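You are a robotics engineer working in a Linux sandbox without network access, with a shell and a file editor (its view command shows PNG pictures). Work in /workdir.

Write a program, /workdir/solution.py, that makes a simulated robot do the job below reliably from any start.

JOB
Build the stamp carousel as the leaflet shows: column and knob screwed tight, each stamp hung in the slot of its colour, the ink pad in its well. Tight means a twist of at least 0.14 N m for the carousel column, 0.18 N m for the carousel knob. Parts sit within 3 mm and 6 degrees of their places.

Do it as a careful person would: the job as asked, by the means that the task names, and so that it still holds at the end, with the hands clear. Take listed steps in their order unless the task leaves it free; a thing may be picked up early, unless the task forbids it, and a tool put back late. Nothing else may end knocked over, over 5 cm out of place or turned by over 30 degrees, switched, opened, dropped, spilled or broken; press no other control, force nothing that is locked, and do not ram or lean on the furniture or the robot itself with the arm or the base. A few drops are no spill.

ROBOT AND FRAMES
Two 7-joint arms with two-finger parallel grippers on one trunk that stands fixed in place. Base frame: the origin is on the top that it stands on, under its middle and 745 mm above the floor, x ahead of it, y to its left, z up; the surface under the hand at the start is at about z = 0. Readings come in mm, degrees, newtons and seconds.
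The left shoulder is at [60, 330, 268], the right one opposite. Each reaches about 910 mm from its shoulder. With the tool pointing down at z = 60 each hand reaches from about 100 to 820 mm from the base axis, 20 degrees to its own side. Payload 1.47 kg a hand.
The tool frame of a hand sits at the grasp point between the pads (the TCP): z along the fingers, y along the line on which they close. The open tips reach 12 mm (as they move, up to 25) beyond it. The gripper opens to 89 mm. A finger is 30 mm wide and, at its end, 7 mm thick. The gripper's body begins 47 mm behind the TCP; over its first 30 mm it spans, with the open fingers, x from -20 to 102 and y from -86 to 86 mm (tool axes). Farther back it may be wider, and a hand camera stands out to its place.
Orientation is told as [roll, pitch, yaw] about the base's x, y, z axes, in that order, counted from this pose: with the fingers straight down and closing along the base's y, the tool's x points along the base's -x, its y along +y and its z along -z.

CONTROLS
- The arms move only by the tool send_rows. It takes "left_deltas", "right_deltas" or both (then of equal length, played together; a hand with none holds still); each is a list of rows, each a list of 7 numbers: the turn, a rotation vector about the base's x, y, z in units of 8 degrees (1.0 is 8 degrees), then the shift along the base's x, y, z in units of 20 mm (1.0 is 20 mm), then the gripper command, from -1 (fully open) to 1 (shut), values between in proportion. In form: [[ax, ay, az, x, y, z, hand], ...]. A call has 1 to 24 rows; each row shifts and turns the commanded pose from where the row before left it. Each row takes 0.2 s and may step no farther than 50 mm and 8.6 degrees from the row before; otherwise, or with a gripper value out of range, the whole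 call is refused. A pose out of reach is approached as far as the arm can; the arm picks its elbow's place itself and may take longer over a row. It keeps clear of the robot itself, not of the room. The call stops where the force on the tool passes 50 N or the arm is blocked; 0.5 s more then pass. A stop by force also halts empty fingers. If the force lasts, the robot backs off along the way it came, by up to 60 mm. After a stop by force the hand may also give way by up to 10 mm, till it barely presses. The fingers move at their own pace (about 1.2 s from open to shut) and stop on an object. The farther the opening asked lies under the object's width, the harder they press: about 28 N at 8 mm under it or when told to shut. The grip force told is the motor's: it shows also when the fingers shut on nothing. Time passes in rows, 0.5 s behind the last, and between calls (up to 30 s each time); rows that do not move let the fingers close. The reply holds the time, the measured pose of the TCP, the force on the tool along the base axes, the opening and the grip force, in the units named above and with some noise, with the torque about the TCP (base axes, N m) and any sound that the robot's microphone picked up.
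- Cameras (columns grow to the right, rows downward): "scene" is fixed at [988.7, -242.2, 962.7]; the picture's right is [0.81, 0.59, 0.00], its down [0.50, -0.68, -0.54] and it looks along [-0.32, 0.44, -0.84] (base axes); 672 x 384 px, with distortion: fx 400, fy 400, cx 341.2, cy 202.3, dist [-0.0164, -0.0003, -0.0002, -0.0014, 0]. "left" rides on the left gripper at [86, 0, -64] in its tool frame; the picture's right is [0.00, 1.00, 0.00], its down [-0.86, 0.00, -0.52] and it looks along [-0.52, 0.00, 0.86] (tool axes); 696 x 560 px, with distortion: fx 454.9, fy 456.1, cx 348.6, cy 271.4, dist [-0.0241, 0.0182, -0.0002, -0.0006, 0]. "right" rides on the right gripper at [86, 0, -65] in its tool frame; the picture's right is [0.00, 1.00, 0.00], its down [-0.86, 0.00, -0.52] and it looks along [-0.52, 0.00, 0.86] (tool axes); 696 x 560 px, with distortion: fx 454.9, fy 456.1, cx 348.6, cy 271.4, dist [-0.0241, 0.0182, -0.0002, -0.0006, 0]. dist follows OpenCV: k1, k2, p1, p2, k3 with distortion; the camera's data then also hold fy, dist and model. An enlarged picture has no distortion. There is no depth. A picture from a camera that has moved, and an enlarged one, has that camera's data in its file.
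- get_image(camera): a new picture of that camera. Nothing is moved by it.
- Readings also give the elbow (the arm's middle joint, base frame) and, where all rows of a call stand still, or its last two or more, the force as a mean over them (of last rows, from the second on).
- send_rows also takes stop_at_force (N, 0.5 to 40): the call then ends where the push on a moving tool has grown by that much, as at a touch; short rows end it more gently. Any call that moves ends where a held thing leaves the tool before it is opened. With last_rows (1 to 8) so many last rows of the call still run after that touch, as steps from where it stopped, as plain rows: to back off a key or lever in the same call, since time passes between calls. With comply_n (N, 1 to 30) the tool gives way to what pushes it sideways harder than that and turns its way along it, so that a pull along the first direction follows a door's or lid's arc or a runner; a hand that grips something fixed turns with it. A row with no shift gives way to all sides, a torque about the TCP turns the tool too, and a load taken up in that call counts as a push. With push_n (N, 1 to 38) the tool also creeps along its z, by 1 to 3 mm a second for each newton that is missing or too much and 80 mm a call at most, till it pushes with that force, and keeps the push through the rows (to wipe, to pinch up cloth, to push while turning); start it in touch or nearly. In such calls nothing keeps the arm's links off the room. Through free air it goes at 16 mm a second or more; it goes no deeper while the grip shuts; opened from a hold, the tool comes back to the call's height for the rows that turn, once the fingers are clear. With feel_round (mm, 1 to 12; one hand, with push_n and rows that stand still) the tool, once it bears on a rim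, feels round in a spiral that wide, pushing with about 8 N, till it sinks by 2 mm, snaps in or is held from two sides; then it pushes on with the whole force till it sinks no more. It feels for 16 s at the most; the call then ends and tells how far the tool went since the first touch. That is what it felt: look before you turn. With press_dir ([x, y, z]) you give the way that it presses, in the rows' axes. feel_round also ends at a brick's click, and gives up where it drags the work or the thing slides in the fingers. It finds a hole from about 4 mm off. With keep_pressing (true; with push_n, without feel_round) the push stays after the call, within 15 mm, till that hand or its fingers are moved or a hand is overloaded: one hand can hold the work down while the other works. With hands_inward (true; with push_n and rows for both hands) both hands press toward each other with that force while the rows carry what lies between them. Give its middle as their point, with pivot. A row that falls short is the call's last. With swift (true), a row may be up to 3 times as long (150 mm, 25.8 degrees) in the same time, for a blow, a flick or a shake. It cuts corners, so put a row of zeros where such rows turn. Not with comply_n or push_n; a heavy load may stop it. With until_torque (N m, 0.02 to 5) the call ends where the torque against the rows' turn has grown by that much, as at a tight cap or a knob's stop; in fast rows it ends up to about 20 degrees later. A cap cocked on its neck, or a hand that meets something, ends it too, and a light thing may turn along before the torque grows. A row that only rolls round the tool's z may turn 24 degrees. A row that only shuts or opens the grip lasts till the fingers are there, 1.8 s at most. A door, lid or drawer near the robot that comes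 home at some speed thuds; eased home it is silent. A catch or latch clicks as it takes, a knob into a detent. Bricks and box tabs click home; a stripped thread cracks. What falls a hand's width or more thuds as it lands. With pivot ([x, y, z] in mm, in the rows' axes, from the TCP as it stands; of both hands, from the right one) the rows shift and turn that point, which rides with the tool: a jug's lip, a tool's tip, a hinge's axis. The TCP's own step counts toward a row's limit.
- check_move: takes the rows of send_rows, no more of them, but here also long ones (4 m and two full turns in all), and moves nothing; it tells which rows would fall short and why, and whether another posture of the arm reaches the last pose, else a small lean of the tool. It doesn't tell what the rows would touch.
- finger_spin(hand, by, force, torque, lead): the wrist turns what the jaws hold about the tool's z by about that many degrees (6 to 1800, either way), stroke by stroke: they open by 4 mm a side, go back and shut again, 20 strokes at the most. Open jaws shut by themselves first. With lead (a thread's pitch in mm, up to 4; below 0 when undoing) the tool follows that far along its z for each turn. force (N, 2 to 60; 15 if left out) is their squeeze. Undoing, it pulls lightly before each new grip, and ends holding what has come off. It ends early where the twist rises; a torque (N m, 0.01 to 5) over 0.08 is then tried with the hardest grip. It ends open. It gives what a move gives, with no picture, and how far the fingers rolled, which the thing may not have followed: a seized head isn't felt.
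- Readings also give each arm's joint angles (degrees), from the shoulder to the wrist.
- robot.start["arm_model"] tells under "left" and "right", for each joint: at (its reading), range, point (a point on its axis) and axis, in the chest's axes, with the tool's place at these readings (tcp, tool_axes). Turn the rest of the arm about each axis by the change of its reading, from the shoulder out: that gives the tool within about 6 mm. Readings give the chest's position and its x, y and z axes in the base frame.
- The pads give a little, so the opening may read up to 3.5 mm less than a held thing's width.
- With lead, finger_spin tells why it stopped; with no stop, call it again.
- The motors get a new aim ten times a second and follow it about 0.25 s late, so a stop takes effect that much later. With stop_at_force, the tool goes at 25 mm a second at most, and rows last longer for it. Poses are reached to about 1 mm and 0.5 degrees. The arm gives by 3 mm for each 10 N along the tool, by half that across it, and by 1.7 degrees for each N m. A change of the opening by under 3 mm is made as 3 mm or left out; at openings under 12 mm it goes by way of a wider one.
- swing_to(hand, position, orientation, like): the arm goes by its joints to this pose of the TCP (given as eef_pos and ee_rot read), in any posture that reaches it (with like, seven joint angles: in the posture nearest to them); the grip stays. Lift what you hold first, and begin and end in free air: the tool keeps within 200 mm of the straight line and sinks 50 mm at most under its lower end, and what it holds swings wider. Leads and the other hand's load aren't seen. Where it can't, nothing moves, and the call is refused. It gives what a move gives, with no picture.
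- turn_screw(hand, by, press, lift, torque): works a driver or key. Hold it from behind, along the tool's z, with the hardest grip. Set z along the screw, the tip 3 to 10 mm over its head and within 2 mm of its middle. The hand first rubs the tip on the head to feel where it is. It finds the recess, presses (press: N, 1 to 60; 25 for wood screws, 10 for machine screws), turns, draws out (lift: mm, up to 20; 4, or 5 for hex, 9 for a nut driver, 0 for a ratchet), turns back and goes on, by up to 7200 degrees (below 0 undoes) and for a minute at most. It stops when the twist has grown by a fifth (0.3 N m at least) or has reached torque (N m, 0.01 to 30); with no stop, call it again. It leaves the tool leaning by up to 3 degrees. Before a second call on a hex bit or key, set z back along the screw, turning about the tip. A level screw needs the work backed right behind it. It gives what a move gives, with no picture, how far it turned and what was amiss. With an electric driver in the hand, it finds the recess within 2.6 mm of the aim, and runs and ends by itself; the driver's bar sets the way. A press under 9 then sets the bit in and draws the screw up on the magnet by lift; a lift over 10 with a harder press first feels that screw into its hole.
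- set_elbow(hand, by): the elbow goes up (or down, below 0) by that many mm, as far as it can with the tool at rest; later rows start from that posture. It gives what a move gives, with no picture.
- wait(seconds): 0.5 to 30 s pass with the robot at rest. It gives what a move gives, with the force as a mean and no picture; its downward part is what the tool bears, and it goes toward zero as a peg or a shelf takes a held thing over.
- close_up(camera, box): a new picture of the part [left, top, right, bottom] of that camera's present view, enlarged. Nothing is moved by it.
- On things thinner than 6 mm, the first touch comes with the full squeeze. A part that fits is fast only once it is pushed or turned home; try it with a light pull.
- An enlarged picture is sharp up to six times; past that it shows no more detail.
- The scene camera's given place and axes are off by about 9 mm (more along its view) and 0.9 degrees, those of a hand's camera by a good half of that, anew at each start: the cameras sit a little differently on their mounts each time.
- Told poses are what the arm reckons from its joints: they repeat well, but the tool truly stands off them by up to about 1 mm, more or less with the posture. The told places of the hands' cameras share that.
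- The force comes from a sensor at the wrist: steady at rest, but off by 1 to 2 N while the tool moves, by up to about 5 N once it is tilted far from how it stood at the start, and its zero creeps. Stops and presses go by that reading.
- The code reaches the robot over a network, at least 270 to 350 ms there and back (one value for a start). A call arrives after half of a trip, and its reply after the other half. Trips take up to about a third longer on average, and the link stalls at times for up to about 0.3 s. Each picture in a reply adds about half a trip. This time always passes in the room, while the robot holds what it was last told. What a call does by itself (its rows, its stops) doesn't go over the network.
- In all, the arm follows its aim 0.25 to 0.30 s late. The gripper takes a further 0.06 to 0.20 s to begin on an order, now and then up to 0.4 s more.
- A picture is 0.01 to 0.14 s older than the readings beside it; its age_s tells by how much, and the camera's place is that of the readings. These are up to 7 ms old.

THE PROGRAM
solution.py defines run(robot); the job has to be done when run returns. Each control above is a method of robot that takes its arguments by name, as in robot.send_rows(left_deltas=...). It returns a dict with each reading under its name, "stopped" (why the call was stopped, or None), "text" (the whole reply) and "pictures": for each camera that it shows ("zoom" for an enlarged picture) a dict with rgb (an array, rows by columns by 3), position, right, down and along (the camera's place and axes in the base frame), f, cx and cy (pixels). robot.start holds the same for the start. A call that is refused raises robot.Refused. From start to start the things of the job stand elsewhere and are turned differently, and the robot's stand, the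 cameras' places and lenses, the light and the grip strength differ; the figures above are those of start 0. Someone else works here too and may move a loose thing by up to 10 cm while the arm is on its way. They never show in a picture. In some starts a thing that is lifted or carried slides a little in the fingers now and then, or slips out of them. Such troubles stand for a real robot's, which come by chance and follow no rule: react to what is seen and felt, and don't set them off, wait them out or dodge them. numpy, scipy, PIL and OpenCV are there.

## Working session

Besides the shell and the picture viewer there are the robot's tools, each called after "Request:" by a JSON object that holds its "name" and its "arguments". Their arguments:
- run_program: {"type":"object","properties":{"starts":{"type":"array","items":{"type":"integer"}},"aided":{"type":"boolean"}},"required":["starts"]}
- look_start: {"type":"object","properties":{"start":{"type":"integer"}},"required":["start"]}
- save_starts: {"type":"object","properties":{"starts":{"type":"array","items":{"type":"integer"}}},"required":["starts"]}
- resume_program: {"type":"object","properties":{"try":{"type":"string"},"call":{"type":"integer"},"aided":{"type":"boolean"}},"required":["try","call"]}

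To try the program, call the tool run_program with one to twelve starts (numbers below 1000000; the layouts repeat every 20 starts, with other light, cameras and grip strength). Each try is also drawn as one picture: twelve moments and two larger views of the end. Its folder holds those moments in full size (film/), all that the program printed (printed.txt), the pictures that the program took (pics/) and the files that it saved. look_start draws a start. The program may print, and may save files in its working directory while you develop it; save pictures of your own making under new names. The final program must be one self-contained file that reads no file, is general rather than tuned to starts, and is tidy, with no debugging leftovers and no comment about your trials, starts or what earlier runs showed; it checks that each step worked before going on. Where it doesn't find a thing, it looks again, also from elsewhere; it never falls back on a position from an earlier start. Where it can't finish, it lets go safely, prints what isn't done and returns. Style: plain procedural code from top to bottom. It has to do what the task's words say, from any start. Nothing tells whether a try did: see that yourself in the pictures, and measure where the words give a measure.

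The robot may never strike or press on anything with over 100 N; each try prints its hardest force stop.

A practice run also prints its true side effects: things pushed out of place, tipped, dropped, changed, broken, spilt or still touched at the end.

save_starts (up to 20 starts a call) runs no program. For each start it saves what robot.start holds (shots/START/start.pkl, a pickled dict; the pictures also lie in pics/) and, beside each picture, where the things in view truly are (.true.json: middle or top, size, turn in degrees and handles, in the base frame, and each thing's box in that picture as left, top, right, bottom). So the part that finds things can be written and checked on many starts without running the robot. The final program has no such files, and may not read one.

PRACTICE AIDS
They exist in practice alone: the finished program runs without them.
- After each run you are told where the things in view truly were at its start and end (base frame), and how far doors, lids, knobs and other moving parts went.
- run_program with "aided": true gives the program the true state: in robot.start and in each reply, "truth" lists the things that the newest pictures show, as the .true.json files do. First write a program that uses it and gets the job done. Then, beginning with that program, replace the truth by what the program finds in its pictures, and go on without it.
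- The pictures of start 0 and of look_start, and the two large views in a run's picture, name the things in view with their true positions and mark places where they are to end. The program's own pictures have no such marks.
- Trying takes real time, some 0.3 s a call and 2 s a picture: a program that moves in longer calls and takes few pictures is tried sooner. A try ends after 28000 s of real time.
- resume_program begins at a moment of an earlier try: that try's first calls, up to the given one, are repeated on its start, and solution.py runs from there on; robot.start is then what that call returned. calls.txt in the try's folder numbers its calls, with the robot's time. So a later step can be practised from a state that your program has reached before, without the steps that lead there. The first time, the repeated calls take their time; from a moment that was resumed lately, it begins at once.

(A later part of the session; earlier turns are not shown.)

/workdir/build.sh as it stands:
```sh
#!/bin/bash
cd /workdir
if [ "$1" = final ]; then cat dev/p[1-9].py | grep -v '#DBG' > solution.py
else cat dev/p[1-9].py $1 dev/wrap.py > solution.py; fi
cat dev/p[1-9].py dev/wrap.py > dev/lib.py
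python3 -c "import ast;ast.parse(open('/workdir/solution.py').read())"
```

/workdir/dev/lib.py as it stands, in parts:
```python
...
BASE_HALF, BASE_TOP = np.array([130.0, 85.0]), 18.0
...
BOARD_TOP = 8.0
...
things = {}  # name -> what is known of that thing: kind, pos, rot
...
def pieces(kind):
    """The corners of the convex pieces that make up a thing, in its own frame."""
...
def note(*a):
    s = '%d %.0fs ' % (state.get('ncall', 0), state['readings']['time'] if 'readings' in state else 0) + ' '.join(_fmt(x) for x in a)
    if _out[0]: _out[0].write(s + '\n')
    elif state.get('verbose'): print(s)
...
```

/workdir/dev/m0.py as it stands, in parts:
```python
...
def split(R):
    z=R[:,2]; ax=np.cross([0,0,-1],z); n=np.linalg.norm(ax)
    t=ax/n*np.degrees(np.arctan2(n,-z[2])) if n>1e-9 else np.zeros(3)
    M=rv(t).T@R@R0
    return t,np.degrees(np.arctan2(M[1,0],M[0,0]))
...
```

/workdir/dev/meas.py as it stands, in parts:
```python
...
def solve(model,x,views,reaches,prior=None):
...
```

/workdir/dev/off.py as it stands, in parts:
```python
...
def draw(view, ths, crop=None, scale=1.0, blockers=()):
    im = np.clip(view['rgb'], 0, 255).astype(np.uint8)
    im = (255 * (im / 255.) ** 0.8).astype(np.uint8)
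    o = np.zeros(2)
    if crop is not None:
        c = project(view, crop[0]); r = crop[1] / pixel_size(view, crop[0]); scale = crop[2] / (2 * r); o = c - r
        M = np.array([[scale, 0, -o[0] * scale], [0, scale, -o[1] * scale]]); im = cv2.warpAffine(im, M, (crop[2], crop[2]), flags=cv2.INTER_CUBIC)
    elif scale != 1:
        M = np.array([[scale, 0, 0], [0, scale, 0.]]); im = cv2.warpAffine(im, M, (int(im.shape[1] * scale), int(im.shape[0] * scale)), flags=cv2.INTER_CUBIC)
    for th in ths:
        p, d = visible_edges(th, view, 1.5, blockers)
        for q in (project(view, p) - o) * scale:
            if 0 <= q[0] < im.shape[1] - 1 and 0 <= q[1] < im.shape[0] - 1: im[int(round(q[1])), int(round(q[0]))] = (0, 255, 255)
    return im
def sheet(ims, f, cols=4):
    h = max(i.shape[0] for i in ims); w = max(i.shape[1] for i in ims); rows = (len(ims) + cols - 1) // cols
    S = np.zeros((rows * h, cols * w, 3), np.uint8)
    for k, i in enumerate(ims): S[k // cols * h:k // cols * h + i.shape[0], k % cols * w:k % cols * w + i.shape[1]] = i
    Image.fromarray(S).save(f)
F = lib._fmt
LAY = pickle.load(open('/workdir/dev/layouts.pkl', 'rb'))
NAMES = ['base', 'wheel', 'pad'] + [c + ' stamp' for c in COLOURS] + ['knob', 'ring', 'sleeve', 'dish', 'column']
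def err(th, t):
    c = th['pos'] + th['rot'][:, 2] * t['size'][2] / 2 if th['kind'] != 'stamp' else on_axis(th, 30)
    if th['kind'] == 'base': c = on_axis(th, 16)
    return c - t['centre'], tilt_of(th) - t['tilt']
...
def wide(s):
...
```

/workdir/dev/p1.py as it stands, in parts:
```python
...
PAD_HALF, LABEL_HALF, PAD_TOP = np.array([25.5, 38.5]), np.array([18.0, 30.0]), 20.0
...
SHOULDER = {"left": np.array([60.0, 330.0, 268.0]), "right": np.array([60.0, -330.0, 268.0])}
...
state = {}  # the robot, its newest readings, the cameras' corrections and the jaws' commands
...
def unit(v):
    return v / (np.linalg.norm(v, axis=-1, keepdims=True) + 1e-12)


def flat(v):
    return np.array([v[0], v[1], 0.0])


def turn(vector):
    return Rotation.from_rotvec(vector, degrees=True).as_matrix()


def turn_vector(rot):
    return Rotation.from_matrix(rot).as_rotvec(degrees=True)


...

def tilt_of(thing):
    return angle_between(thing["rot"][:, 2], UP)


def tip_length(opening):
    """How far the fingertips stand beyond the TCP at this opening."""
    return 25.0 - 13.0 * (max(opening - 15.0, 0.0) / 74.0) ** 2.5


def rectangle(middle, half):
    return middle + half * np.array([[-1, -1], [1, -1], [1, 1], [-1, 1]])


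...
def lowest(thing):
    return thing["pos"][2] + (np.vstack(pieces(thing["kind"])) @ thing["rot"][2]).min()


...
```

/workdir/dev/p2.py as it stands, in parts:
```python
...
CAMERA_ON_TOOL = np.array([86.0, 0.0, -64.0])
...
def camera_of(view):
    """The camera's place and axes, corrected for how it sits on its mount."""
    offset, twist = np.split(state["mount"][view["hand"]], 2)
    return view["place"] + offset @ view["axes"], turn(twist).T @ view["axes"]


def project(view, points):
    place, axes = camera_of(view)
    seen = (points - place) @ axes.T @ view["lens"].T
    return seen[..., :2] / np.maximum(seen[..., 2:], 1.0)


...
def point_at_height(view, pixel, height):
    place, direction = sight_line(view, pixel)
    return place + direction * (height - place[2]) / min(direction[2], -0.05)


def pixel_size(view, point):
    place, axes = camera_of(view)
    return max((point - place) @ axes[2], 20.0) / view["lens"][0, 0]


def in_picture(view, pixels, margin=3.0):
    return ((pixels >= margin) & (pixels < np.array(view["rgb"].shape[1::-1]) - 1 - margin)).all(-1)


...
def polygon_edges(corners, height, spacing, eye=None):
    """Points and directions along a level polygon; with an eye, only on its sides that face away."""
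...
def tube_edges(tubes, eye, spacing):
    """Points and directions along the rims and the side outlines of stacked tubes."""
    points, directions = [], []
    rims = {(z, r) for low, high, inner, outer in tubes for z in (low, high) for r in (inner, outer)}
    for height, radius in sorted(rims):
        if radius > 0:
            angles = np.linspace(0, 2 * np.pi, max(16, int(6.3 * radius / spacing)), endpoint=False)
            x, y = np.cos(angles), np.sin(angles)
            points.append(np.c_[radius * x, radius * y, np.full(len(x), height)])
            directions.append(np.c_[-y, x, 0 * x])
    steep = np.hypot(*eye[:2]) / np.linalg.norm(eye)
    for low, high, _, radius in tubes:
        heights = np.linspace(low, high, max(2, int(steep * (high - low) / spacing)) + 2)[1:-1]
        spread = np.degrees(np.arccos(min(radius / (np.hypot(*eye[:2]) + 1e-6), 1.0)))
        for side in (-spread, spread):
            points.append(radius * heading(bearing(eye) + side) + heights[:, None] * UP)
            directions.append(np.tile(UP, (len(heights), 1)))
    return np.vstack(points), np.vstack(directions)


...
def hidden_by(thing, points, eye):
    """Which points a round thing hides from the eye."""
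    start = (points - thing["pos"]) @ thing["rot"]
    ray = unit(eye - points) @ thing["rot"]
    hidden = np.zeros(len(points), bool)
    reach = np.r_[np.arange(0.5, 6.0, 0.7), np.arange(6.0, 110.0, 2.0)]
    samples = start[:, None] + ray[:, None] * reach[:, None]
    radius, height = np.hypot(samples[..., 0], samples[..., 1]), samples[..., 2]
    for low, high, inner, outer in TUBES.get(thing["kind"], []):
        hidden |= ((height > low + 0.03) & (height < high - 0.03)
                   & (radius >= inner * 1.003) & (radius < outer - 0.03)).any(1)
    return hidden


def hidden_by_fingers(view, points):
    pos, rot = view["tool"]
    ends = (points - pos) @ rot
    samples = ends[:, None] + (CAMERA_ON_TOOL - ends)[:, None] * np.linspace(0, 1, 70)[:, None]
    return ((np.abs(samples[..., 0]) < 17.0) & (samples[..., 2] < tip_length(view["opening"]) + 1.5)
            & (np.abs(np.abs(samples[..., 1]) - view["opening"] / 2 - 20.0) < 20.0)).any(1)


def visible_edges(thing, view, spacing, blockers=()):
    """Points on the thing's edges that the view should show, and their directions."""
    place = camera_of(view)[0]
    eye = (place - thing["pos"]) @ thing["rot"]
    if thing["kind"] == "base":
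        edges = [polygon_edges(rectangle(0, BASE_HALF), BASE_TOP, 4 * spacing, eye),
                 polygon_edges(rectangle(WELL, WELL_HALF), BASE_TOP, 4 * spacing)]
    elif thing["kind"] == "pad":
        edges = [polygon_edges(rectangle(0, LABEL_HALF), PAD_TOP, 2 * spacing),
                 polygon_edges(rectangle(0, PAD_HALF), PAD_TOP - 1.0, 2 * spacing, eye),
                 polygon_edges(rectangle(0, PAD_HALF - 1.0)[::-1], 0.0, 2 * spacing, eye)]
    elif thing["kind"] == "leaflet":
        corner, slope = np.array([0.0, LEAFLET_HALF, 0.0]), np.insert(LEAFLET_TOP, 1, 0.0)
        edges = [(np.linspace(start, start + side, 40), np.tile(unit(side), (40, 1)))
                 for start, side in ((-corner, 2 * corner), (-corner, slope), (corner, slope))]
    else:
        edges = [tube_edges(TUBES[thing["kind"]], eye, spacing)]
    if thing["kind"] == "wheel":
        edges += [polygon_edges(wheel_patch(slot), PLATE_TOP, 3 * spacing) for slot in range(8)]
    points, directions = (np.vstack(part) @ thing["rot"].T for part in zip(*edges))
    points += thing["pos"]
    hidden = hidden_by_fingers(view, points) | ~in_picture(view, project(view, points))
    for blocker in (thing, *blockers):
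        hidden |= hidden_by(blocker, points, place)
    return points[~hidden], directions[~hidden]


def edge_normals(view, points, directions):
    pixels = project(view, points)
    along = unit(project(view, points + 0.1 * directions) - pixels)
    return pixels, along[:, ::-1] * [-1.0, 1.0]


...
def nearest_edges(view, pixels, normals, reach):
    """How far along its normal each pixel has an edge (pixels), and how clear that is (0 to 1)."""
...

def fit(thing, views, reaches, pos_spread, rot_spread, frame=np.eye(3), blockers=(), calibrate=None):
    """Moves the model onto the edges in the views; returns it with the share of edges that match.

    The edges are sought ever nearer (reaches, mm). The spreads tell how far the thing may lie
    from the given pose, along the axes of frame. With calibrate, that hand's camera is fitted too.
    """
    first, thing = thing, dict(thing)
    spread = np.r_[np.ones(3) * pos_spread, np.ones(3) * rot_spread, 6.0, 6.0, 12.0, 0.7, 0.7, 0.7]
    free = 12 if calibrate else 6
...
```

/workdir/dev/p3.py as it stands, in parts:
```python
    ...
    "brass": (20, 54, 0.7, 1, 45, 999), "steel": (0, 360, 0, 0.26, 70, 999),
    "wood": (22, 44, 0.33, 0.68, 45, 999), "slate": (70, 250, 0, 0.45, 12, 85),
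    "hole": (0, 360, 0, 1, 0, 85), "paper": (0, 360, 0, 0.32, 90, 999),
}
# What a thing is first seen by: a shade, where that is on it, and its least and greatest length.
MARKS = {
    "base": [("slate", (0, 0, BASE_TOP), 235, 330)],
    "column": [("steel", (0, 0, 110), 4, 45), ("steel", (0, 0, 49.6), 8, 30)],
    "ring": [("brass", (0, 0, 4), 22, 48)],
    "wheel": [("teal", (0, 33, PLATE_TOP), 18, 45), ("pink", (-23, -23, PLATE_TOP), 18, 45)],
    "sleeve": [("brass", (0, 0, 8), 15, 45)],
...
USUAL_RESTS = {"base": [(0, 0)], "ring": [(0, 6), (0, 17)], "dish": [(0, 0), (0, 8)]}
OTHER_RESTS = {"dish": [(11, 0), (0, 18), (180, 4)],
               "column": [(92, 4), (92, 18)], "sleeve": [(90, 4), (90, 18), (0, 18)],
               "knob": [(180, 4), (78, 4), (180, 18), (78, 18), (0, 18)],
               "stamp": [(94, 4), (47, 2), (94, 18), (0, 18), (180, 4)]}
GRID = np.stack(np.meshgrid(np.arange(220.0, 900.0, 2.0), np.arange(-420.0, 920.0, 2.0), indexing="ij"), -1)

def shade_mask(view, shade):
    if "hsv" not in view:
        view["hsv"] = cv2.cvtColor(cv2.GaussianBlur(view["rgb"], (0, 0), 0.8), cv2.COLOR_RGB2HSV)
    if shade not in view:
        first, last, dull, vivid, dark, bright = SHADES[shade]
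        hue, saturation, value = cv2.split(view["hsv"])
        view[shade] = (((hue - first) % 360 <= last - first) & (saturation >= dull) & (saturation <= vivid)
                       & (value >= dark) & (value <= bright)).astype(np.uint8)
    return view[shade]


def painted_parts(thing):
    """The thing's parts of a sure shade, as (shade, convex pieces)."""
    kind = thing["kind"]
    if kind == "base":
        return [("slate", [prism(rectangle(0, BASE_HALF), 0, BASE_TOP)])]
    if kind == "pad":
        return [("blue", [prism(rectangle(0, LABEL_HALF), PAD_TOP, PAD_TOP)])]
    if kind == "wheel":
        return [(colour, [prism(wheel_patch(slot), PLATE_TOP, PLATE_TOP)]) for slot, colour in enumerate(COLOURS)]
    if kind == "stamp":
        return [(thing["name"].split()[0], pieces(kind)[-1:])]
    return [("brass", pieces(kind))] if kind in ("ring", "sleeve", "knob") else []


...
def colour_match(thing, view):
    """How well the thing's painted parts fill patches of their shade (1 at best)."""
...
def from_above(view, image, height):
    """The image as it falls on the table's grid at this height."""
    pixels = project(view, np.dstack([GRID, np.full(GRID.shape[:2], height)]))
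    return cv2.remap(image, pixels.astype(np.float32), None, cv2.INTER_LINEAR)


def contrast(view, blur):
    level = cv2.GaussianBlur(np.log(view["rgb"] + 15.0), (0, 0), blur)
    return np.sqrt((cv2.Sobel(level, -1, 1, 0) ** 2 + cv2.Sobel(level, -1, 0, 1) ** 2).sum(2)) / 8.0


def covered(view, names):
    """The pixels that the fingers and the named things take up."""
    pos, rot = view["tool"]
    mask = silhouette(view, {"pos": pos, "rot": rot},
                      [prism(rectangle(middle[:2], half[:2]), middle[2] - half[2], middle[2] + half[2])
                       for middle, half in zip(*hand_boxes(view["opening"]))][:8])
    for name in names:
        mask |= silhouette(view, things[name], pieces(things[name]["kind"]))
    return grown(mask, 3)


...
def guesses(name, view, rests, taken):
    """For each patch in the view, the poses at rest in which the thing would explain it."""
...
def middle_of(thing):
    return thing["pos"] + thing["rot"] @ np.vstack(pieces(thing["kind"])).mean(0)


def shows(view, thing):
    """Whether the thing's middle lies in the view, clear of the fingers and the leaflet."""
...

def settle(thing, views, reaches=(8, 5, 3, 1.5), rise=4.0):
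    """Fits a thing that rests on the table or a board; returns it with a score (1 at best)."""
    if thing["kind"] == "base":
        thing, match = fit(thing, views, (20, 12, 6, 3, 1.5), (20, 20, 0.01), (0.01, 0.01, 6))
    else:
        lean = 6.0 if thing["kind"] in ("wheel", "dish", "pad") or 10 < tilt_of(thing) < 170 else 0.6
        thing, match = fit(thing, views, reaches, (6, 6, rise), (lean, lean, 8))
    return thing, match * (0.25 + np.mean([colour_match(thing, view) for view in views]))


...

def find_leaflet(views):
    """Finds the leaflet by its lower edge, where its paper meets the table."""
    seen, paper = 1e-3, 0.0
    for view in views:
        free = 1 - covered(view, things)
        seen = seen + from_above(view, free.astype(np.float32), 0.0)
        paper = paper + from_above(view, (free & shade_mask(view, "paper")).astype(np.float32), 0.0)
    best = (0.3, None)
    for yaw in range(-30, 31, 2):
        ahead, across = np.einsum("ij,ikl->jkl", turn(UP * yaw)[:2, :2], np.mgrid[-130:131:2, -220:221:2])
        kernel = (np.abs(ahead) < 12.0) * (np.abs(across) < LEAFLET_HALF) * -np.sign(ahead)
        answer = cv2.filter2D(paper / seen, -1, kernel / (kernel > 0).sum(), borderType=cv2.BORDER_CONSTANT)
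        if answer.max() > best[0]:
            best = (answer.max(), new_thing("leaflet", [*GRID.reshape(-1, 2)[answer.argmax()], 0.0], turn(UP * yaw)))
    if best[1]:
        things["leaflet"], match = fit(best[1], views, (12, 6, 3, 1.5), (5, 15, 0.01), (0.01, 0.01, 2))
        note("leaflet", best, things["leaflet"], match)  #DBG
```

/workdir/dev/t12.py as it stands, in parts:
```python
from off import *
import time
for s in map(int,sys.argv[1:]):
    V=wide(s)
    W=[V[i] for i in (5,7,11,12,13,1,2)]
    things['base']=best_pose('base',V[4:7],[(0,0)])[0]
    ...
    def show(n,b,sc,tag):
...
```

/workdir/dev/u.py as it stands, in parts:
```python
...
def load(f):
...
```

View /workdir/v/a.png

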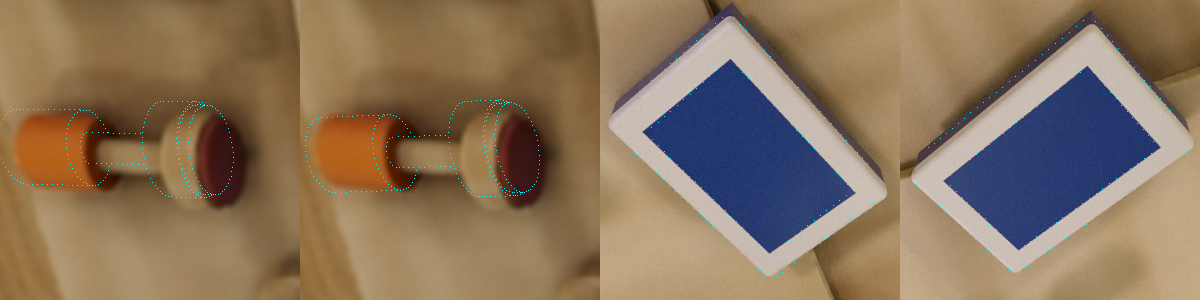

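```bash
cd /workdir && python3 - <<'E'
p=open('/workdir/dev/p2.py').read()
p=p.replace('''PAD_TOP - 1.0, 2 * spacing, eye),
                 polygon_edges(rectangle(0, PAD_HALF - 1.0)[::-1], 0.0, 2 * spacing, eye)]''','''PAD_TOP - 1.0, 2 * spacing, eye)]''')
open('/workdir/dev/p2.py','w').write(p)
p=open('/workdir/dev/p1.py').read()
p=p.replace('''def tilt_of(thing):''','''def moved(thing, by=(0.0, 0.0, 0.0), turned=(0.0, 0.0, 0.0), about=0.0):
    return dict(thing, pos=about + turn(turned) @ (thing["pos"] - about) + by, rot=turn(turned) @ thing["rot"])


def tilt_of(thing):''')
open('/workdir/dev/p1.py','w').write(p)
p=open('/workdir/dev/p3.py').read()
a=p.index('def settle'); b=p.index('def find_leaflet')
p=p[:a]+'''def may_lean(thing):
    return thing["kind"] in ("wheel", "dish", "pad") or 15.0 < tilt_of(thing) < 165.0


def settle(thing, views, reaches, rise=4.0):
    """Fits a thing that rests on the table or a board; returns it with a score (1 at best)."""
    if thing["kind"] == "base":
        thing, match = fit(thing, views, (20, 12, 6, 3, 1.5), (20, 20, 0.01), (0.01, 0.01, 6))
    else:
        lean = 6.0 if may_lean(thing) else 0.4
        thing, match = fit(thing, views, reaches, (6, 6, rise), (lean, lean, 8))
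    return thing, match * (0.25 + np.mean([colour_match(thing, view) for view in views]))


def by_score(result):
    return result[1]


def polish(thing, views, reaches=(3, 1.5), enough=0.75):
    """Settles the thing again from nearby poses, as long as that gives a better score."""
    best, last = settle(thing, views, reaches), -1.0
    while last + 0.03 < best[1] < enough:
        thing, last = best
        mark = thing["pos"] + thing["rot"] @ MARKS[thing["kind"]][0][1]
        sight = unit(mark - camera_of(views[0])[0])
        starts = [moved(thing, by=sight * step) for step in (-9.0, -4.5, 4.5, 9.0)]
        if may_lean(thing):
            starts += [moved(thing, turned=axis * 7.0, about=mark) for axis in (*np.eye(3), *-np.eye(3))]
        best = max([best] + [settle(start, views, reaches) for start in starts], key=by_score)
    return best


def best_pose(name, views, rests):
    """The pose of this thing that the views bear out best, with its score."""
    others = [other for other in things if other not in (name, "base")]
    rough = []
    for view in views:
        for group in guesses(name, view, rests, covered(view, others)):
            if name == "wheel":
                group = [max(group, key=lambda guess: colour_match(guess, view))]
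            rough += [(*settle(guess, [view], (4, 2), 0.1), view) for guess in group]
    best, tried = (None, 0.0), []
    for thing, score, view in sorted(rough, key=by_score, reverse=True):
        if score < 0.15 or len(tried) == 6 or best[1] > 0.6:
            break
        if all(np.linalg.norm(thing["pos"] - other["pos"]) > 8.0 for other in tried):
            tried.append(thing)
            near = [view] + sorted((v for v in views if v is not view and shows(v, thing)),
                                   key=lambda v: pixel_size(v, thing["pos"]))[:2]
            thing, score = polish(thing, near)
            best = max(best, (thing, score - 0.05 * max(-3.0 - lowest(thing), 0.0)), key=by_score)
    return best


'''+p[b:]
open('/workdir/dev/p3.py','w').write(p)
E
./build.sh; sed -i 's/sc>0.42/sc>0.5/' dev/t12.py; cd dev && (python3 t12.py 1 2 4 8 > /tmp/o1 2>&1 & python3 t12.py 10 13 16 19 > /tmp/o2 2>&1; wait; cat /tmp/o1 /tmp/o2)
```

```text
1 6+4s whee 1.01 | pad 1.12 | yell 0.93 | gree 0.71 | teal 0.71 | purp 0.77 | red  0.84 | oran 0.97 | knob 0.84 | ring 0.64 | slee 0.87 | dish 0.82 | colu 0.62 | blue*(0.16) 0.78 | pink*(0.13) 0.75
2 8+5s whee 1.05 | pad 1.02 | gree 0.53 | teal 0.54 | blue 0.64 | pink 0.85 | red  0.64 | oran 0.82 | knob 0.77 | ring 0.88 | slee 0.72 | dish 0.79 | colu 0.56 | yell*(0.20) 0.71 | purp*(0.13) 0.73
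4 6+5s whee 1.01 | pad 0.84 !![[-2.3 3.5 -5.2] 1.81]t0 | yell 0.82 | gree 0.62 | teal 0.64 | purp 0.59 | pink 0.76 | red  0.73 | oran 0.85 | ring 0.86 | slee 0.79 | dish 0.80 | colu 0.63 | blue*(0.00) 0.66 | knob*(0.42) 0.83
8 6+3s whee 0.94 | pad 0.68 | yell 0.78 | gree 0.69 | teal 0.71 | blue 0.65 | red  0.79 | oran 0.87 | knob 0.90 | ring 0.73 | slee 0.66 | dish 0.76 | colu 0.76 | purp*(0.15) 0.77 | pink*(0.23) 0.80
10 10+30s whee 1.00 | pad 0.85 !![[-1.3 -1.9 -0.6] 6.01]t9 | blue 0.60 | purp 0.64 | pink 0.83 | red  0.67 | oran 0.83 | knob 0.69 !![[2.9 -0.6 -3.1] 0.04]t0 | ring 0.69 | slee 0.56 | colu 0.63 | yell*(0.26) 0.75 !![[-0.9 -0.7 2.5] -1.60]t47 | gree*(0.23) 0.29 !![[-22.1 -586.0 16.8] -52.22]t94 | teal*(0.00) 0.73 | dish*(0.30) 0.34 !![[-392.4 823.7 5.4] 7.85]t10
13 7+4s whee 1.00 | pad 0.96 | yell 0.80 | gree 0.69 | teal 0.72 | blue 0.78 | red  0.85 | oran 0.92 | knob 0.50 !![[-158.2 190.4 -3.1] -179.77]t180 | ring 0.54 !![[157.9 -191.9 -14.7] 0.37]t0 | slee 0.86 | dish 0.81 | colu 0.78 !![[-2.0 -0.9 -4.1] 0.29]t0 | purp*(0.29) 0.81 | pink*(0.00) 0.32 !![[42.6 -1.5 2.2] 1.96]t94
16 11+56s whee 0.80 | pad 1.10 | yell 0.83 | teal 0.65 | blue 0.54 | purp 0.70 | red  0.62 | knob 0.88 !![[3.7 -1.9 -2.7] 0.11]t0 | ring 0.84 | slee 0.63 | gree*(0.18) 0.70 !![[2.3 1.5 0.3] -0.57]t94 | pink*(0.00) 0.77 | oran*(0.22) 0.23 !![[12.7 12.3 14.9] -54.41]t94 | dish*(0.38) 0.37 !![[-345.7 114.5 11.0] -7.80]t10 | colu*(0.47) 0.35
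19 7+0s whee 0.99 | pad 1.01 | yell 0.73 | gree 0.52 | teal 0.59 | blue 0.55 | purp 0.55 | pink 0.70 | red  0.60 | oran 0.78 | knob 1.01 | ring 0.68 | slee 0.66 | dish 0.72 | colu 0.74
```

```bash
cd /workdir && python3 - <<'E'
p=open('/workdir/dev/p3.py').read()
p=p.replace('''"hole": (0, 360, 0, 1, 0, 85), "paper":''','''"cream": (22, 52, 0.12, 0.5, 55, 999), "paper":''')
p=p.replace('''    if shade not in view:
        first,''','''    if shade == "hole":
        value = view["hsv"][..., 2]
        return (value < 0.72 * cv2.morphologyEx(value, cv2.MORPH_CLOSE, np.ones((19, 19)))).astype(np.uint8)
    if shade not in view:
        first,''')
p=p.replace('''    return [("brass", pieces(kind))] if kind in ("ring", "sleeve", "knob") else []''','''    return [] if kind == "column" else [("cream" if kind == "dish" else "brass", pieces(kind))]''')
a=p.index('def polish'); b=p.index('def find_leaflet')
p=p[:a]+'''def polish(thing, views, reaches=(3, 1.5), rise=4.0, enough=0.75):
    """Settles the thing again from nearby poses, as long as that gives a better score."""
    best, last = settle(thing, views, reaches, rise), -1.0
    while last + 0.03 < best[1] < enough:
        thing, last = best
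        mark = thing["pos"] + thing["rot"] @ MARKS[thing["kind"]][0][1]
        sight = unit(mark - camera_of(views[0])[0])
        starts = [moved(thing, by=sight * rise * step) for step in (-2.2, -1.1, 1.1, 2.2) if rise > 1.0]
        if may_lean(thing):
            starts += [moved(thing, turned=axis * 7.0, about=mark) for axis in (*np.eye(3), *-np.eye(3))]
        best = max([best] + [settle(start, views, reaches, rise) for start in starts], key=by_score)
    return best


def best_pose(name, views, rests):
    """The pose of this thing that the views bear out best, with its score."""
    others = [other for other in things if other not in (name, "base")]
    rough = []
    for view in views:
        for group in guesses(name, view, rests, covered(view, others)):
            tints = [colour_match(guess, view) for guess in group]
            group = [settle(guess, [view], (4, 2), 0.1) for guess, tint in zip(group, tints)
                     if tint > max(0.3, max(tints) - 0.25)]
            rough += [(*polish(thing, [view], rise=0.1, enough=0.6), view)
                      for thing, score in sorted(group, key=by_score)[-2:] if score > 0.15]
    best = (None, 0.0)
    for thing, score, view in sorted(rough, key=by_score, reverse=True)[:4]:
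        if score > best[1] - 0.1:
            near = [view] + sorted((v for v in views if v is not view and shows(v, thing)),
                                   key=lambda v: pixel_size(v, thing["pos"]))[:2]
            thing, score = polish(thing, near, enough=0.9)
            best = max(best, (thing, score - 0.05 * max(-3.0 - lowest(thing), 0.0)), key=by_score)
    return best


def find(names, views):
    """Finds these things in the views, the clearest first; returns the names of those not found."""
    found = {}
    for name in names:
        found[name] = best_pose(name, views, USUAL_RESTS.get(name, [(0, 4)]))
        if found[name][1] > 0.68:
            things[name] = found.pop(name)[0]
    for name in found:
        rests = OTHER_RESTS.get(name.split()[-1], [])
        found[name] = max(found[name], best_pose(name, views, rests), key=by_score)
    while found and max(found.values(), key=by_score)[1] > 0.4:
        name = max(found, key=lambda name: found[name][1])
        things[name], score = found.pop(name)
        note("found", things[name], score)  #DBG
        for other, (thing, _) in found.items():
            if thing and np.linalg.norm(middle_of(thing) - middle_of(things[name])) < 20.0:
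                rests = USUAL_RESTS.get(other, [(0, 4)]) + OTHER_RESTS.get(thing["kind"], [])
                found[other] = best_pose(other, views, rests)
    note("not found", list(found.items()))  #DBG
    return list(found)


'''+p[b:]
p=p.replace('''OTHER_RESTS = {"dish": [(11, 0), (0, 18), (180, 4)],
               "column": [(92, 4), (92, 18)], "sleeve": [(90, 4), (90, 18), (0, 18)],
               "knob": [(180, 4), (78, 4), (180, 18), (78, 18), (0, 18)],
               "stamp": [(94, 4), (47, 2), (94, 18), (0, 18), (180, 4)]}''','''OTHER_RESTS = {"dish": [(11, 0), (0, 18), (180, 4)], "column": [(92, 8)], "sleeve": [(90, 8), (0, 18)],
               "knob": [(180, 4), (180, 18), (78, 8), (0, 18)], "stamp": [(94, 6), (47, 2), (0, 18), (180, 8)]}''')
open('/workdir/dev/p3.py','w').write(p)
E
./build.sh; cat > dev/t12.py <<'E'
from off import *
import time
for s in map(int,sys.argv[1:]):
    V=wide(s)
    W=[V[i] for i in (5,7,11,12,13,1,2)]
    things['base']=best_pose('base',V[4:7],[(0,0)])[0]
    find_leaflet([V[i] for i in (4,5,6,7,8,11,12,13,1,2)])
    out=[]; t0=time.time()
    lost=find(NAMES[1:],W)
    for n in NAMES[1:]:
        if n in lost: continue
        t=LAY[s][n.split()[0]]; e=err(things[n],t)
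        if np.abs(e[0]).max()>2.2 or abs(e[1])>3: out.append('%s %s t%d'%(n,F(e),t['tilt']))
    print(s,'%.0fs'%(time.time()-t0),'lost',lost,' | '.join(out),flush=True)
E
cd dev && (python3 t12.py 1 2 4 8 > /tmp/o1 2>&1 & python3 t12.py 10 13 16 19 > /tmp/o2 2>&1; wait; cat /tmp/o1 /tmp/o2)
```

```text
Traceback (most recent call last):
  File "/workdir/dev/t12.py", line 9, in <module>
    lost=find(NAMES[1:],W)
  File "/workdir/dev/lib.py", line 716, in find
    found[name] = max(found[name], best_pose(name, views, rests), key=by_score)
                                   ~~~~~~~~~^^^^^^^^^^^^^^^^^^^^
  File "/workdir/dev/lib.py", line 691, in best_pose
    for group in guesses(name, view, rests, covered(view, others)):
                 ~~~~~~~^^^^^^^^^^^^^^^^^^^^^^^^^^^^^^^^^^^^^^^^^^
  File "/workdir/dev/lib.py", line 636, in guesses
    if 250.0 < group[0]["pos"][0] < 860.0 and abs(group[0]["pos"][1] - 250.0) < 650.0:
               ~~~~~^^^
IndexError: list index out of range
10 65s lost [] yellow stamp [[-0.5 -0.7 2.3] 0.11] t47 | green stamp [[-0.3 -0.4 2.2] -1.07] t94 | knob [[3.0 -0.6 -3.1] 0.05] t0 | dish [[-3.4 4.0 4.2] 2.44] t10
13 17s lost ['pink stamp'] column [[-3.3 -1.7 -7.4] 0.59] t0
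16 71s lost ['orange stamp'] green stamp [[2.2 1.5 0.3] -0.57] t94 | knob [[3.7 -1.9 -2.7] 0.15] t0 | dish [[3.2 -4.0 -3.3] -0.40] t10
Traceback (most recent call last):
  File "/workdir/dev/t12.py", line 9, in <module>
    lost=find(NAMES[1:],W)
  File "/workdir/dev/lib.py", line 716, in find
    found[name] = max(found[name], best_pose(name, views, rests), key=by_score)
                                   ~~~~~~~~~^^^^^^^^^^^^^^^^^^^^
  File "/workdir/dev/lib.py", line 691, in best_pose
    for group in guesses(name, view, rests, covered(view, others)):
                 ~~~~~~~^^^^^^^^^^^^^^^^^^^^^^^^^^^^^^^^^^^^^^^^^^
  File "/workdir/dev/lib.py", line 636, in guesses
    if 250.0 < group[0]["pos"][0] < 860.0 and abs(group[0]["pos"][1] - 250.0) < 650.0:
               ~~~~~^^^
IndexError: list index out of range
```

```bash
cd /workdir && sed -i 's/            if 250.0 < group\[0\]/            if group and 250.0 < group[0]/' dev/p3.py && ./build.sh && cat > dev/t13.py <<'E'
from off import *
import time
ims=[]
for s,n in ((16,'orange stamp'),(13,'pink stamp')):
    V=wide(s); t=LAY[s][n.split()[0]]
    for i in (11,12):
        v=V[i]
        for g in guesses(n,v,[(94,6)],covered(v,[])):
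            if np.linalg.norm(g[0]['pos']-t['centre'])>90: continue
            r=sorted((settle(x,[v],(4,2),.1) for x in g),key=lambda r:-r[1])
            p=[polish(x[0],[v],rise=.1,enough=.6) for x in r[:2]]
            print(s,i,F(r[0]),F(p),[round(colour_match(x,v),2) for x in g][:24:3])
            ims.append(draw(v,[max(p,key=by_score)[0]],(np.array(t['centre']),45,300)))
sheet(ims,'/workdir/v/a.png',4)
E
cd dev && python3 t13.py
```

```text
16 11 [<orange stamp [769.9 477.3 21.1] t96.2>90 y-89.6> 0.26] [[<orange stamp [770.0 477.2 21.1] t96.2>91 y-89.3> 0.26] [<orange stamp [715.9 531.0 21.1] t95.0>-2 y175.5> 0.77]] [0.63, 0.62, 0.67, 0.65, 0.63, 0.62, 0.73, 0.66]
16 12 [<orange stamp [819.5 535.7 21.1] t90.9>-180 y-1.1> 0.31] [[<orange stamp [819.6 535.9 21.1] t90.7>-180 y-1.9> 0.31] [<orange stamp [718.9 533.3 15.1] t93.2>-4 y171.4> 0.66]] [0.62, 0.7, 0.66, 0.58, 0.63, 0.65, 0.64, 0.58]
13 11 [<pink stamp [719.7 623.1 21.1] t94.1>0 y-179.2> 0.29] [[<pink stamp [718.7 625.0 21.1] t94.6>-2 y179.5> 0.67] [<pink stamp [822.2 618.4 21.1] t93.6>175 y-6.5> 0.36]] [0.59, 0.54, 0.58, 0.65, 0.6, 0.55, 0.6, 0.65]
13 12 [<pink stamp [720.4 630.4 21.1] t87.3>1 y0.0> 0.40] [[<pink stamp [719.9 631.1 21.1] t86.2>-0 y61.3> 0.52] [<pink stamp [772.3 577.8 20.5] t105.3>84 y-69.8> 0.34]] [0.56, 0.6, 0.61, 0.53, 0.58, 0.6, 0.57, 0.52]
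```

View /workdir/v/a.png

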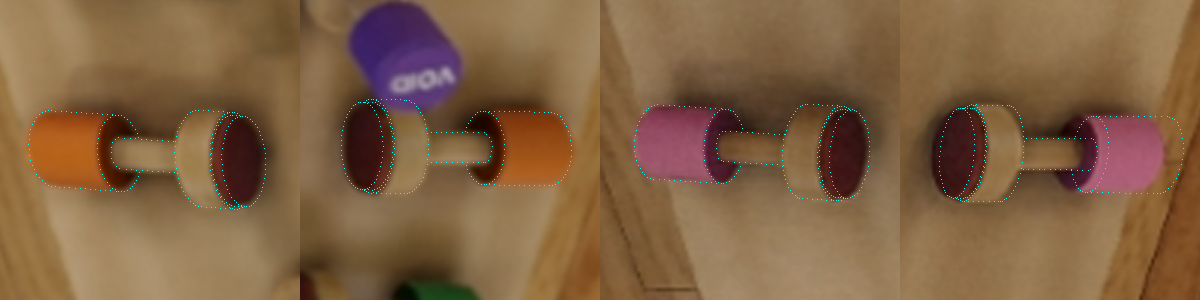

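```bash
cd /workdir/dev && python3 -m cProfile -s tottime t12.py 16 2>&1 | head -32 | cut -c1-150
```

```text
16 98s lost ['orange stamp'] green stamp [[2.2 1.5 0.3] -0.57] t94 | knob [[3.7 -1.9 -2.7] 0.15] t0 | dish [[3.2 -4.0 -3.3] -0.40] t10
         48017703 function calls (48002547 primitive calls) in 99.677 seconds

   Ordered by: internal time

   ncalls  tottime  percall  cumtime  percall filename:lineno(function)
    26701   19.286    0.001   21.798    0.001 lib.py:377(hidden_by)
    26826   14.941    0.001   15.712    0.001 lib.py:391(hidden_by_fingers)
    26539    8.238    0.000   16.109    0.001 lib.py:433(nearest_edges)
   467663    6.162    0.000    8.619    0.000 _index_tricks_impl.py:344(__getitem__)
   464698    5.841    0.000    5.841    0.000 {method 'reduce' of 'numpy.ufunc' objects}
    26379    3.849    0.000   17.077    0.001 lib.py:352(tube_edges)
    79637    2.804    0.000    2.804    0.000 {remap}
     5557    2.651    0.000   92.399    0.017 lib.py:455(fit)
   319685    2.231    0.000    3.233    0.000 function_base.py:26(linspace)
   282895    1.902    0.000    1.902    0.000 lib.py:62(turn)
    99358    1.688    0.000    4.674    0.000 lib.py:298(project)
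   230916    1.297    0.000    3.038    0.000 _shape_base_impl.py:749(array_split)
   230916    1.203    0.000    6.434    0.000 lib.py:292(camera_of)
  3474882    1.132    0.000    1.132    0.000 {built-in method numpy.array}
    26701    0.957    0.000   60.584    0.002 lib.py:399(visible_edges)
    58800    0.942    0.000    2.939    0.000 numeric.py:1556(cross)
   193777    0.924    0.000    1.575    0.000 _shape_base_impl.py:1211(tile)
   198724    0.834    0.000    3.009    0.000 _linalg.py:2623(norm)
    21739    0.755    0.000    2.525    0.000 lib.py:66(turn_vector)
  5054941    0.753    0.000    0.753    0.000 {method 'append' of 'list' objects}
  4911472    0.700    0.000    0.700    0.000 {built-in method builtins.isinstance}
   360756    0.695    0.000    1.089    0.000 numeric.py:1420(normalize_axis_tuple)
   151562    0.622    0.000    1.325    0.000 shape_base.py:220(vstack)
3128439/3127129    0.591    0.000    0.591    0.000 {built-in method builtins.len}
    12163    0.548    0.000    0.548    0.000 {boundingRect}
   162788    0.536    0.000    0.623    0.000 lib.py:70(heading)
```

```bash
cd /workdir && python3 - <<'E'
p=open('/workdir/dev/p2.py').read()
p=p.replace('''    samples = ends[:, None] + (CAMERA_ON_TOOL - ends)[:, None] * np.linspace(0, 1, 70)[:, None]
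    return ((np.abs(samples[..., 0]) < 17.0) & (samples[..., 2] < tip_length(view["opening"]) + 1.5)
''','''    rays = CAMERA_ON_TOOL - ends
    shares = np.clip((np.linspace(-16.5, 16.5, 8) - ends[:, :1]) / np.maximum(rays[:, :1], 1.0), 0.0, 1.0)
    samples = ends[:, None] + rays[:, None] * shares[..., None]
    return ((np.abs(samples[..., 0]) < 17.0) & (samples[..., 2] < tip_length(view["opening"]) + 1.5)
''')
p=p.replace('''    samples = start[:, None] + ray[:, None] * reach[:, None]
    radius, height = np.hypot(samples[..., 0], samples[..., 1]), samples[..., 2]
''','''    x, y, height = start.T[..., None] + ray.T[..., None] * reach
    radius = np.sqrt(x * x + y * y)
''')
p=p.replace('''    offset, twist = np.split(state["mount"][view["hand"]], 2)
    return view["place"] + offset @ view["axes"], turn(twist).T @ view["axes"]
''','''    mount = state["mount"][view["hand"]]
    return view["place"] + mount[:3] @ view["axes"], turn(mount[3:]).T @ view["axes"]
''')
p=p.replace('''            points.append(np.c_[radius * x, radius * y, np.full(len(x), height)])
            directions.append(np.c_[-y, x, 0 * x])''','''            points.append(np.array([radius * x, radius * y, np.full(len(x), height)]).T)
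            directions.append(np.array([-y, x, 0 * x]).T)''')
a=p.index('def visible_edges'); b=p.index('def edge_normals')
s=p[a:b]
s=s.replace('"""Points on the thing\'s edges that the view should show, and their directions."""','"""Points on the thing\'s edges that the view should show, and their directions, in its frame."""')
s=s[:s.index('    points, directions = (np.vstack')]+'''    own_points, directions = (np.vstack(part) for part in zip(*edges))
    points = thing["pos"] + own_points @ thing["rot"].T
    hidden = hidden_by_fingers(view, points) | ~in_picture(view, project(view, points))
    for blocker in (thing, *blockers):
        hidden |= hidden_by(blocker, points, place)
    return own_points[~hidden], directions[~hidden]


'''
p=p[:a]+s+p[b:]
a=p.index('def fit(')
p=p[:a]+'''def edge_pulls(thing, view, edges, reach):
    """For each edge point: how the poses of thing and camera move it, its miss, weight and match."""
    size = pixel_size(view, thing["pos"])
    levers, directions = (part @ thing["rot"].T for part in edges)
    pixels, normals = edge_normals(view, thing["pos"] + levers, directions)
    span = max(reach / size, 1.5)
    miss, clear = nearest_edges(view, pixels, normals, span)
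    place, axes = camera_of(view)
    seen = (thing["pos"] + levers - place) @ axes.T
    pull = np.column_stack([normals, -(normals * seen[:, :2]).sum(1) / seen[:, 2]]) * view["lens"][0, 0] / seen[:, 2:]
    return (np.hstack([pull @ axes, np.radians(np.cross(levers, pull @ axes))]),
            -np.hstack([pull, np.radians(np.cross(seen, pull))]), miss,
            clear / (1.0 + (miss / (0.4 * span)) ** 2) / (1.0 + 0.3 * span) ** 2,
            (clear > 0.2) & (np.abs(miss) < max(1.0, 0.5 / size)))


def fit(thing, views, reaches, pos_spread, rot_spread, frame=np.eye(3), blockers=(), calibrate=None):
    """Moves the model onto the edges in the views; returns it with the share of edges that match.

    The edges are sought ever nearer (reaches, mm). The spreads tell how far the thing may lie
    from the given pose, along the axes of frame. With calibrate, that hand's camera is fitted too.
    """
    first = thing
    prior = np.r_[np.ones(3) * pos_spread, np.ones(3) * rot_spread, 6.0, 6.0, 12.0, 0.7, 0.7, 0.7] ** -2
    for reach in reaches:
        outlines = [(view, visible_edges(thing, view, 1.3, blockers)) for view in views]
        outlines = [(view, edges) for view, edges in outlines if len(edges[0]) >= 5]
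        if not outlines:
            return thing, 0.0
        for _ in range(4):
            by_thing, by_camera, misses, weights, matched = map(np.concatenate, zip(
                *(edge_pulls(thing, view, edges, reach) for view, edges in outlines)))
            rows = np.hstack([by_thing[:, :3] @ frame, by_thing[:, 3:] @ frame, by_camera * bool(calibrate)])
            away = np.concatenate([(thing["pos"] - first["pos"]) @ frame,
                                   turn_vector(thing["rot"] @ first["rot"].T) @ frame,
                                   state["mount"].get(calibrate, np.zeros(6))])
            change = np.linalg.solve(rows.T * weights @ rows + np.diag(prior), rows.T * weights @ misses - prior * away)
            thing = moved(thing, frame @ change[:3], frame @ change[3:6], about=thing["pos"])
            if calibrate:
                state["mount"][calibrate] = state["mount"][calibrate] + change[6:]
            if np.abs(change).max() < 0.05 * reach:
                break
    return thing, float(matched.mean())


'''
open('/workdir/dev/p2.py','w').write(p)
p=open('/workdir/dev/p1.py').read()
p=p.replace('''    return Rotation.from_rotvec(vector, degrees=True).as_matrix()''','''    return cv2.Rodrigues(np.radians(np.array(vector, float)))[0]''')
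open('/workdir/dev/p1.py','w').write(p)
p=open('/workdir/dev/off.py').read()
p=p.replace("        p, d = visible_edges(th, view, 1.5, blockers)\n","        p, d = visible_edges(th, view, 1.5, blockers); p = th['pos'] + p @ th['rot'].T\n")
open('/workdir/dev/off.py','w').write(p)
p=open('/workdir/dev/p3.py').read()
p=p.replace('''            if group and 250.0 < group[0]["pos"][0] < 860.0 and abs(group[0]["pos"][1] - 250.0) < 650.0:
                yield group''','''            spot = point_at_height(view, pixel, 15.0)
            if group and spot[0] > 250.0 and min(np.linalg.norm(flat(spot - s)) for s in SHOULDER.values()) < 830.0:
                yield group''')
p=p.replace('settle(guess, [view], (4, 2), 0.1)','settle(guess, [view], (4, 2.5), 0.1)').replace('key=by_score)[-2:] if score > 0.15','key=by_score)[-3:] if score > 0.2')
open('/workdir/dev/p3.py','w').write(p)
E
./build.sh; cd dev && (python3 t12.py 1 2 4 8 > /tmp/o1 2>&1 & python3 t12.py 10 13 16 19 > /tmp/o2 2>&1; wait; cat /tmp/o1 /tmp/o2)
```

```text
1 48s lost [] column [[-225.8 1071.1 -46.0] 97.78] t0
2 71s lost [] 
4 21s lost [] 
8 25s lost [] column [[-1.3 -1.0 -2.4] 0.31] t0
10 85s lost [] yellow stamp [[-0.7 -0.7 2.3] -0.58] t47 | green stamp [[-0.3 -0.4 2.2] -1.08] t94 | dish [[-3.3 4.0 4.2] 2.25] t10 | column [[0.7 0.6 2.6] 0.33] t0
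13 16s lost [] column [[-4.0 -2.0 -9.1] 0.71] t0
16 87s lost [] green stamp [[2.2 1.5 0.3] -0.55] t94 | knob [[3.6 -1.9 -2.6] 0.20] t0 | dish [[3.2 -4.1 -3.4] -0.69] t10 | column [[-120.0 1008.9 -60.9] 93.27] t0
19 34s lost [] 
```

```bash
cd /workdir && python3 - <<'E'
p=open('/workdir/dev/p3.py').read()
p=p.replace('''        if found[name][1] > 0.68:
''','''        if found[name][1] > (0.7 if name in BRASS else 0.5):
''')
p=p.replace('''        found[name] = max(found[name], best_pose(name, views, rests), key=by_score)
''','''        thing, score = best_pose(name, views, rests)
        found[name] = max(found[name], (thing, score - 0.05), key=by_score)
''')
p=p.replace('''            if group and spot[0] > 250.0 and min(np.linalg.norm(flat(spot - s)) for s in SHOULDER.values()) < 830.0:
''','''            if group and (GRID[0, 0] < spot[:2]).all() and (spot[:2] < GRID[-1, -1]).all():
''')
p=p.replace('GRID = np.stack(np.meshgrid(np.arange(220.0, 900.0, 2.0), np.arange(-420.0, 920.0, 2.0), indexing="ij"), -1)','GRID = np.moveaxis(np.mgrid[220.0:830.0:2.0, -400.0:880.0:2.0], 0, -1)  # the table within reach')
p=p.replace('''    return [] if kind == "column" else [("cream" if kind == "dish" else "brass", pieces(kind))]''','''    return [] if kind == "column" else [("brass" if kind in BRASS else "cream", pieces(kind))]''')
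p=p.replace('''# What a thing is first seen by''','''BRASS = ("ring", "sleeve", "knob")
# What a thing is first seen by''')
p=p.replace('''            best = max(best, (thing, score - 0.05 * max(-3.0 - lowest(thing), 0.0)), key=by_score)''','''            afloat = max(abs(lowest(thing) - BASE_TOP / 2) - BASE_TOP / 2 - 3.0, 0.0)
            best = max(best, (thing, score - 0.05 * afloat), key=by_score)''')
open('/workdir/dev/p3.py','w').write(p)
E
./build.sh; cd dev && (python3 t12.py 1 2 4 8 > /tmp/o1 2>&1 & python3 t12.py 10 13 16 19 > /tmp/o2 2>&1; wait; cat /tmp/o1 /tmp/o2)
```

```text
1 14s lost [] 
2 19s lost [] 
4 16s lost [] 
8 19s lost [] column [[-1.3 -1.0 -2.4] 0.31] t0
10 38s lost [] yellow stamp [[-0.7 -0.7 2.3] -0.58] t47 | green stamp [[-0.3 -0.4 2.2] -1.08] t94 | column [[0.7 0.6 2.6] 0.33] t0
13 16s lost [] column [[-4.0 -2.0 -9.1] 0.71] t0
16 33s lost [] green stamp [[2.2 1.5 0.3] -0.55] t94 | knob [[3.6 -1.9 -2.6] 0.20] t0 | dish [[3.2 -4.1 -3.4] -0.69] t10
19 9s lost [] 
```

```bash
cd /workdir && python3 - <<'E'
p=open('/workdir/dev/p3.py').read()
p=p.replace('"wood": (22, 44, 0.33, 0.68, 45, 999)','"wood": (16, 42, 0.3, 0.85, 40, 999)')
a=p.index('def contrast'); b=p.index('def covered')
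p=p[:a]+p[b:]
p+='''

# ---------------------------------------------------------------- the table's map

def map_ground(view):
    """Adds to the map where the view shows the table, where that is bare, and where it has a step."""
    free = (1 - covered(view, things)).astype(np.float32)
    level = cv2.GaussianBlur(np.log(view["rgb"].sum(2) + 30.0), (0, 0), 1.3)
    slope = np.hypot(cv2.Sobel(level, -1, 1, 0), cv2.Sobel(level, -1, 0, 1)) / 8.0
    wood = free * shade_mask(view, "wood")
    state["ground"] = state["ground"] + np.dstack([
        from_above(view, free, CLUTTER_TOP - 8.0), from_above(view, wood, CLUTTER_TOP - 8.0),
        from_above(view, wood, BOARD_TOP), from_above(view, wood * np.minimum(slope, 0.03), BOARD_TOP)])
'''
p=p.replace('GRID =','CLUTTER_TOP = 32.0  # the height allowed for at the edge of whatever else stands on the table\nGRID =')
open('/workdir/dev/p3.py','w').write(p)
E
./build.sh; cat > dev/t14.py <<'E'
from off import *
for s in map(int,sys.argv[1:]):
    V=wide(s); W=[V[i] for i in (5,7,11,12,13,1,2)]; A=[V[i] for i in (4,5,6,7,8,11,12,13,1,2)]
    things['base']=best_pose('base',V[4:7],[(0,0)])[0]
    find_leaflet(A); find(NAMES[1:],W); state['ground']=0
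    for v in A: map_ground(v)
    pickle.dump((dict(things),state['ground']),open('/workdir/dev/found%d.pkl'%s,'wb'))
E
cat > dev/t13.py <<'E'
from off import *
ims=[]
for s in (10,4,16,1):
    T,G=pickle.load(open('/workdir/dev/found%d.pkl'%s,'rb'))
    seen,low,wood,slope=np.moveaxis(G,-1,0)
    cl=(seen>.9)&(low<.3)
    im=np.dstack([np.clip(slope/(wood+.01)/0.016*255,0,255)]*3); im[wood<.9]=(0,0,160); im[cl]=(255,0,0)
    ims.append(im.astype(np.uint8))
sheet(ims,'/workdir/v/a.png',2)
E
cd dev && (python3 t14.py 1 2 4 8 & python3 t14.py 10 13 16 19; wait); python3 t13.py
```

```text
(no output)
```

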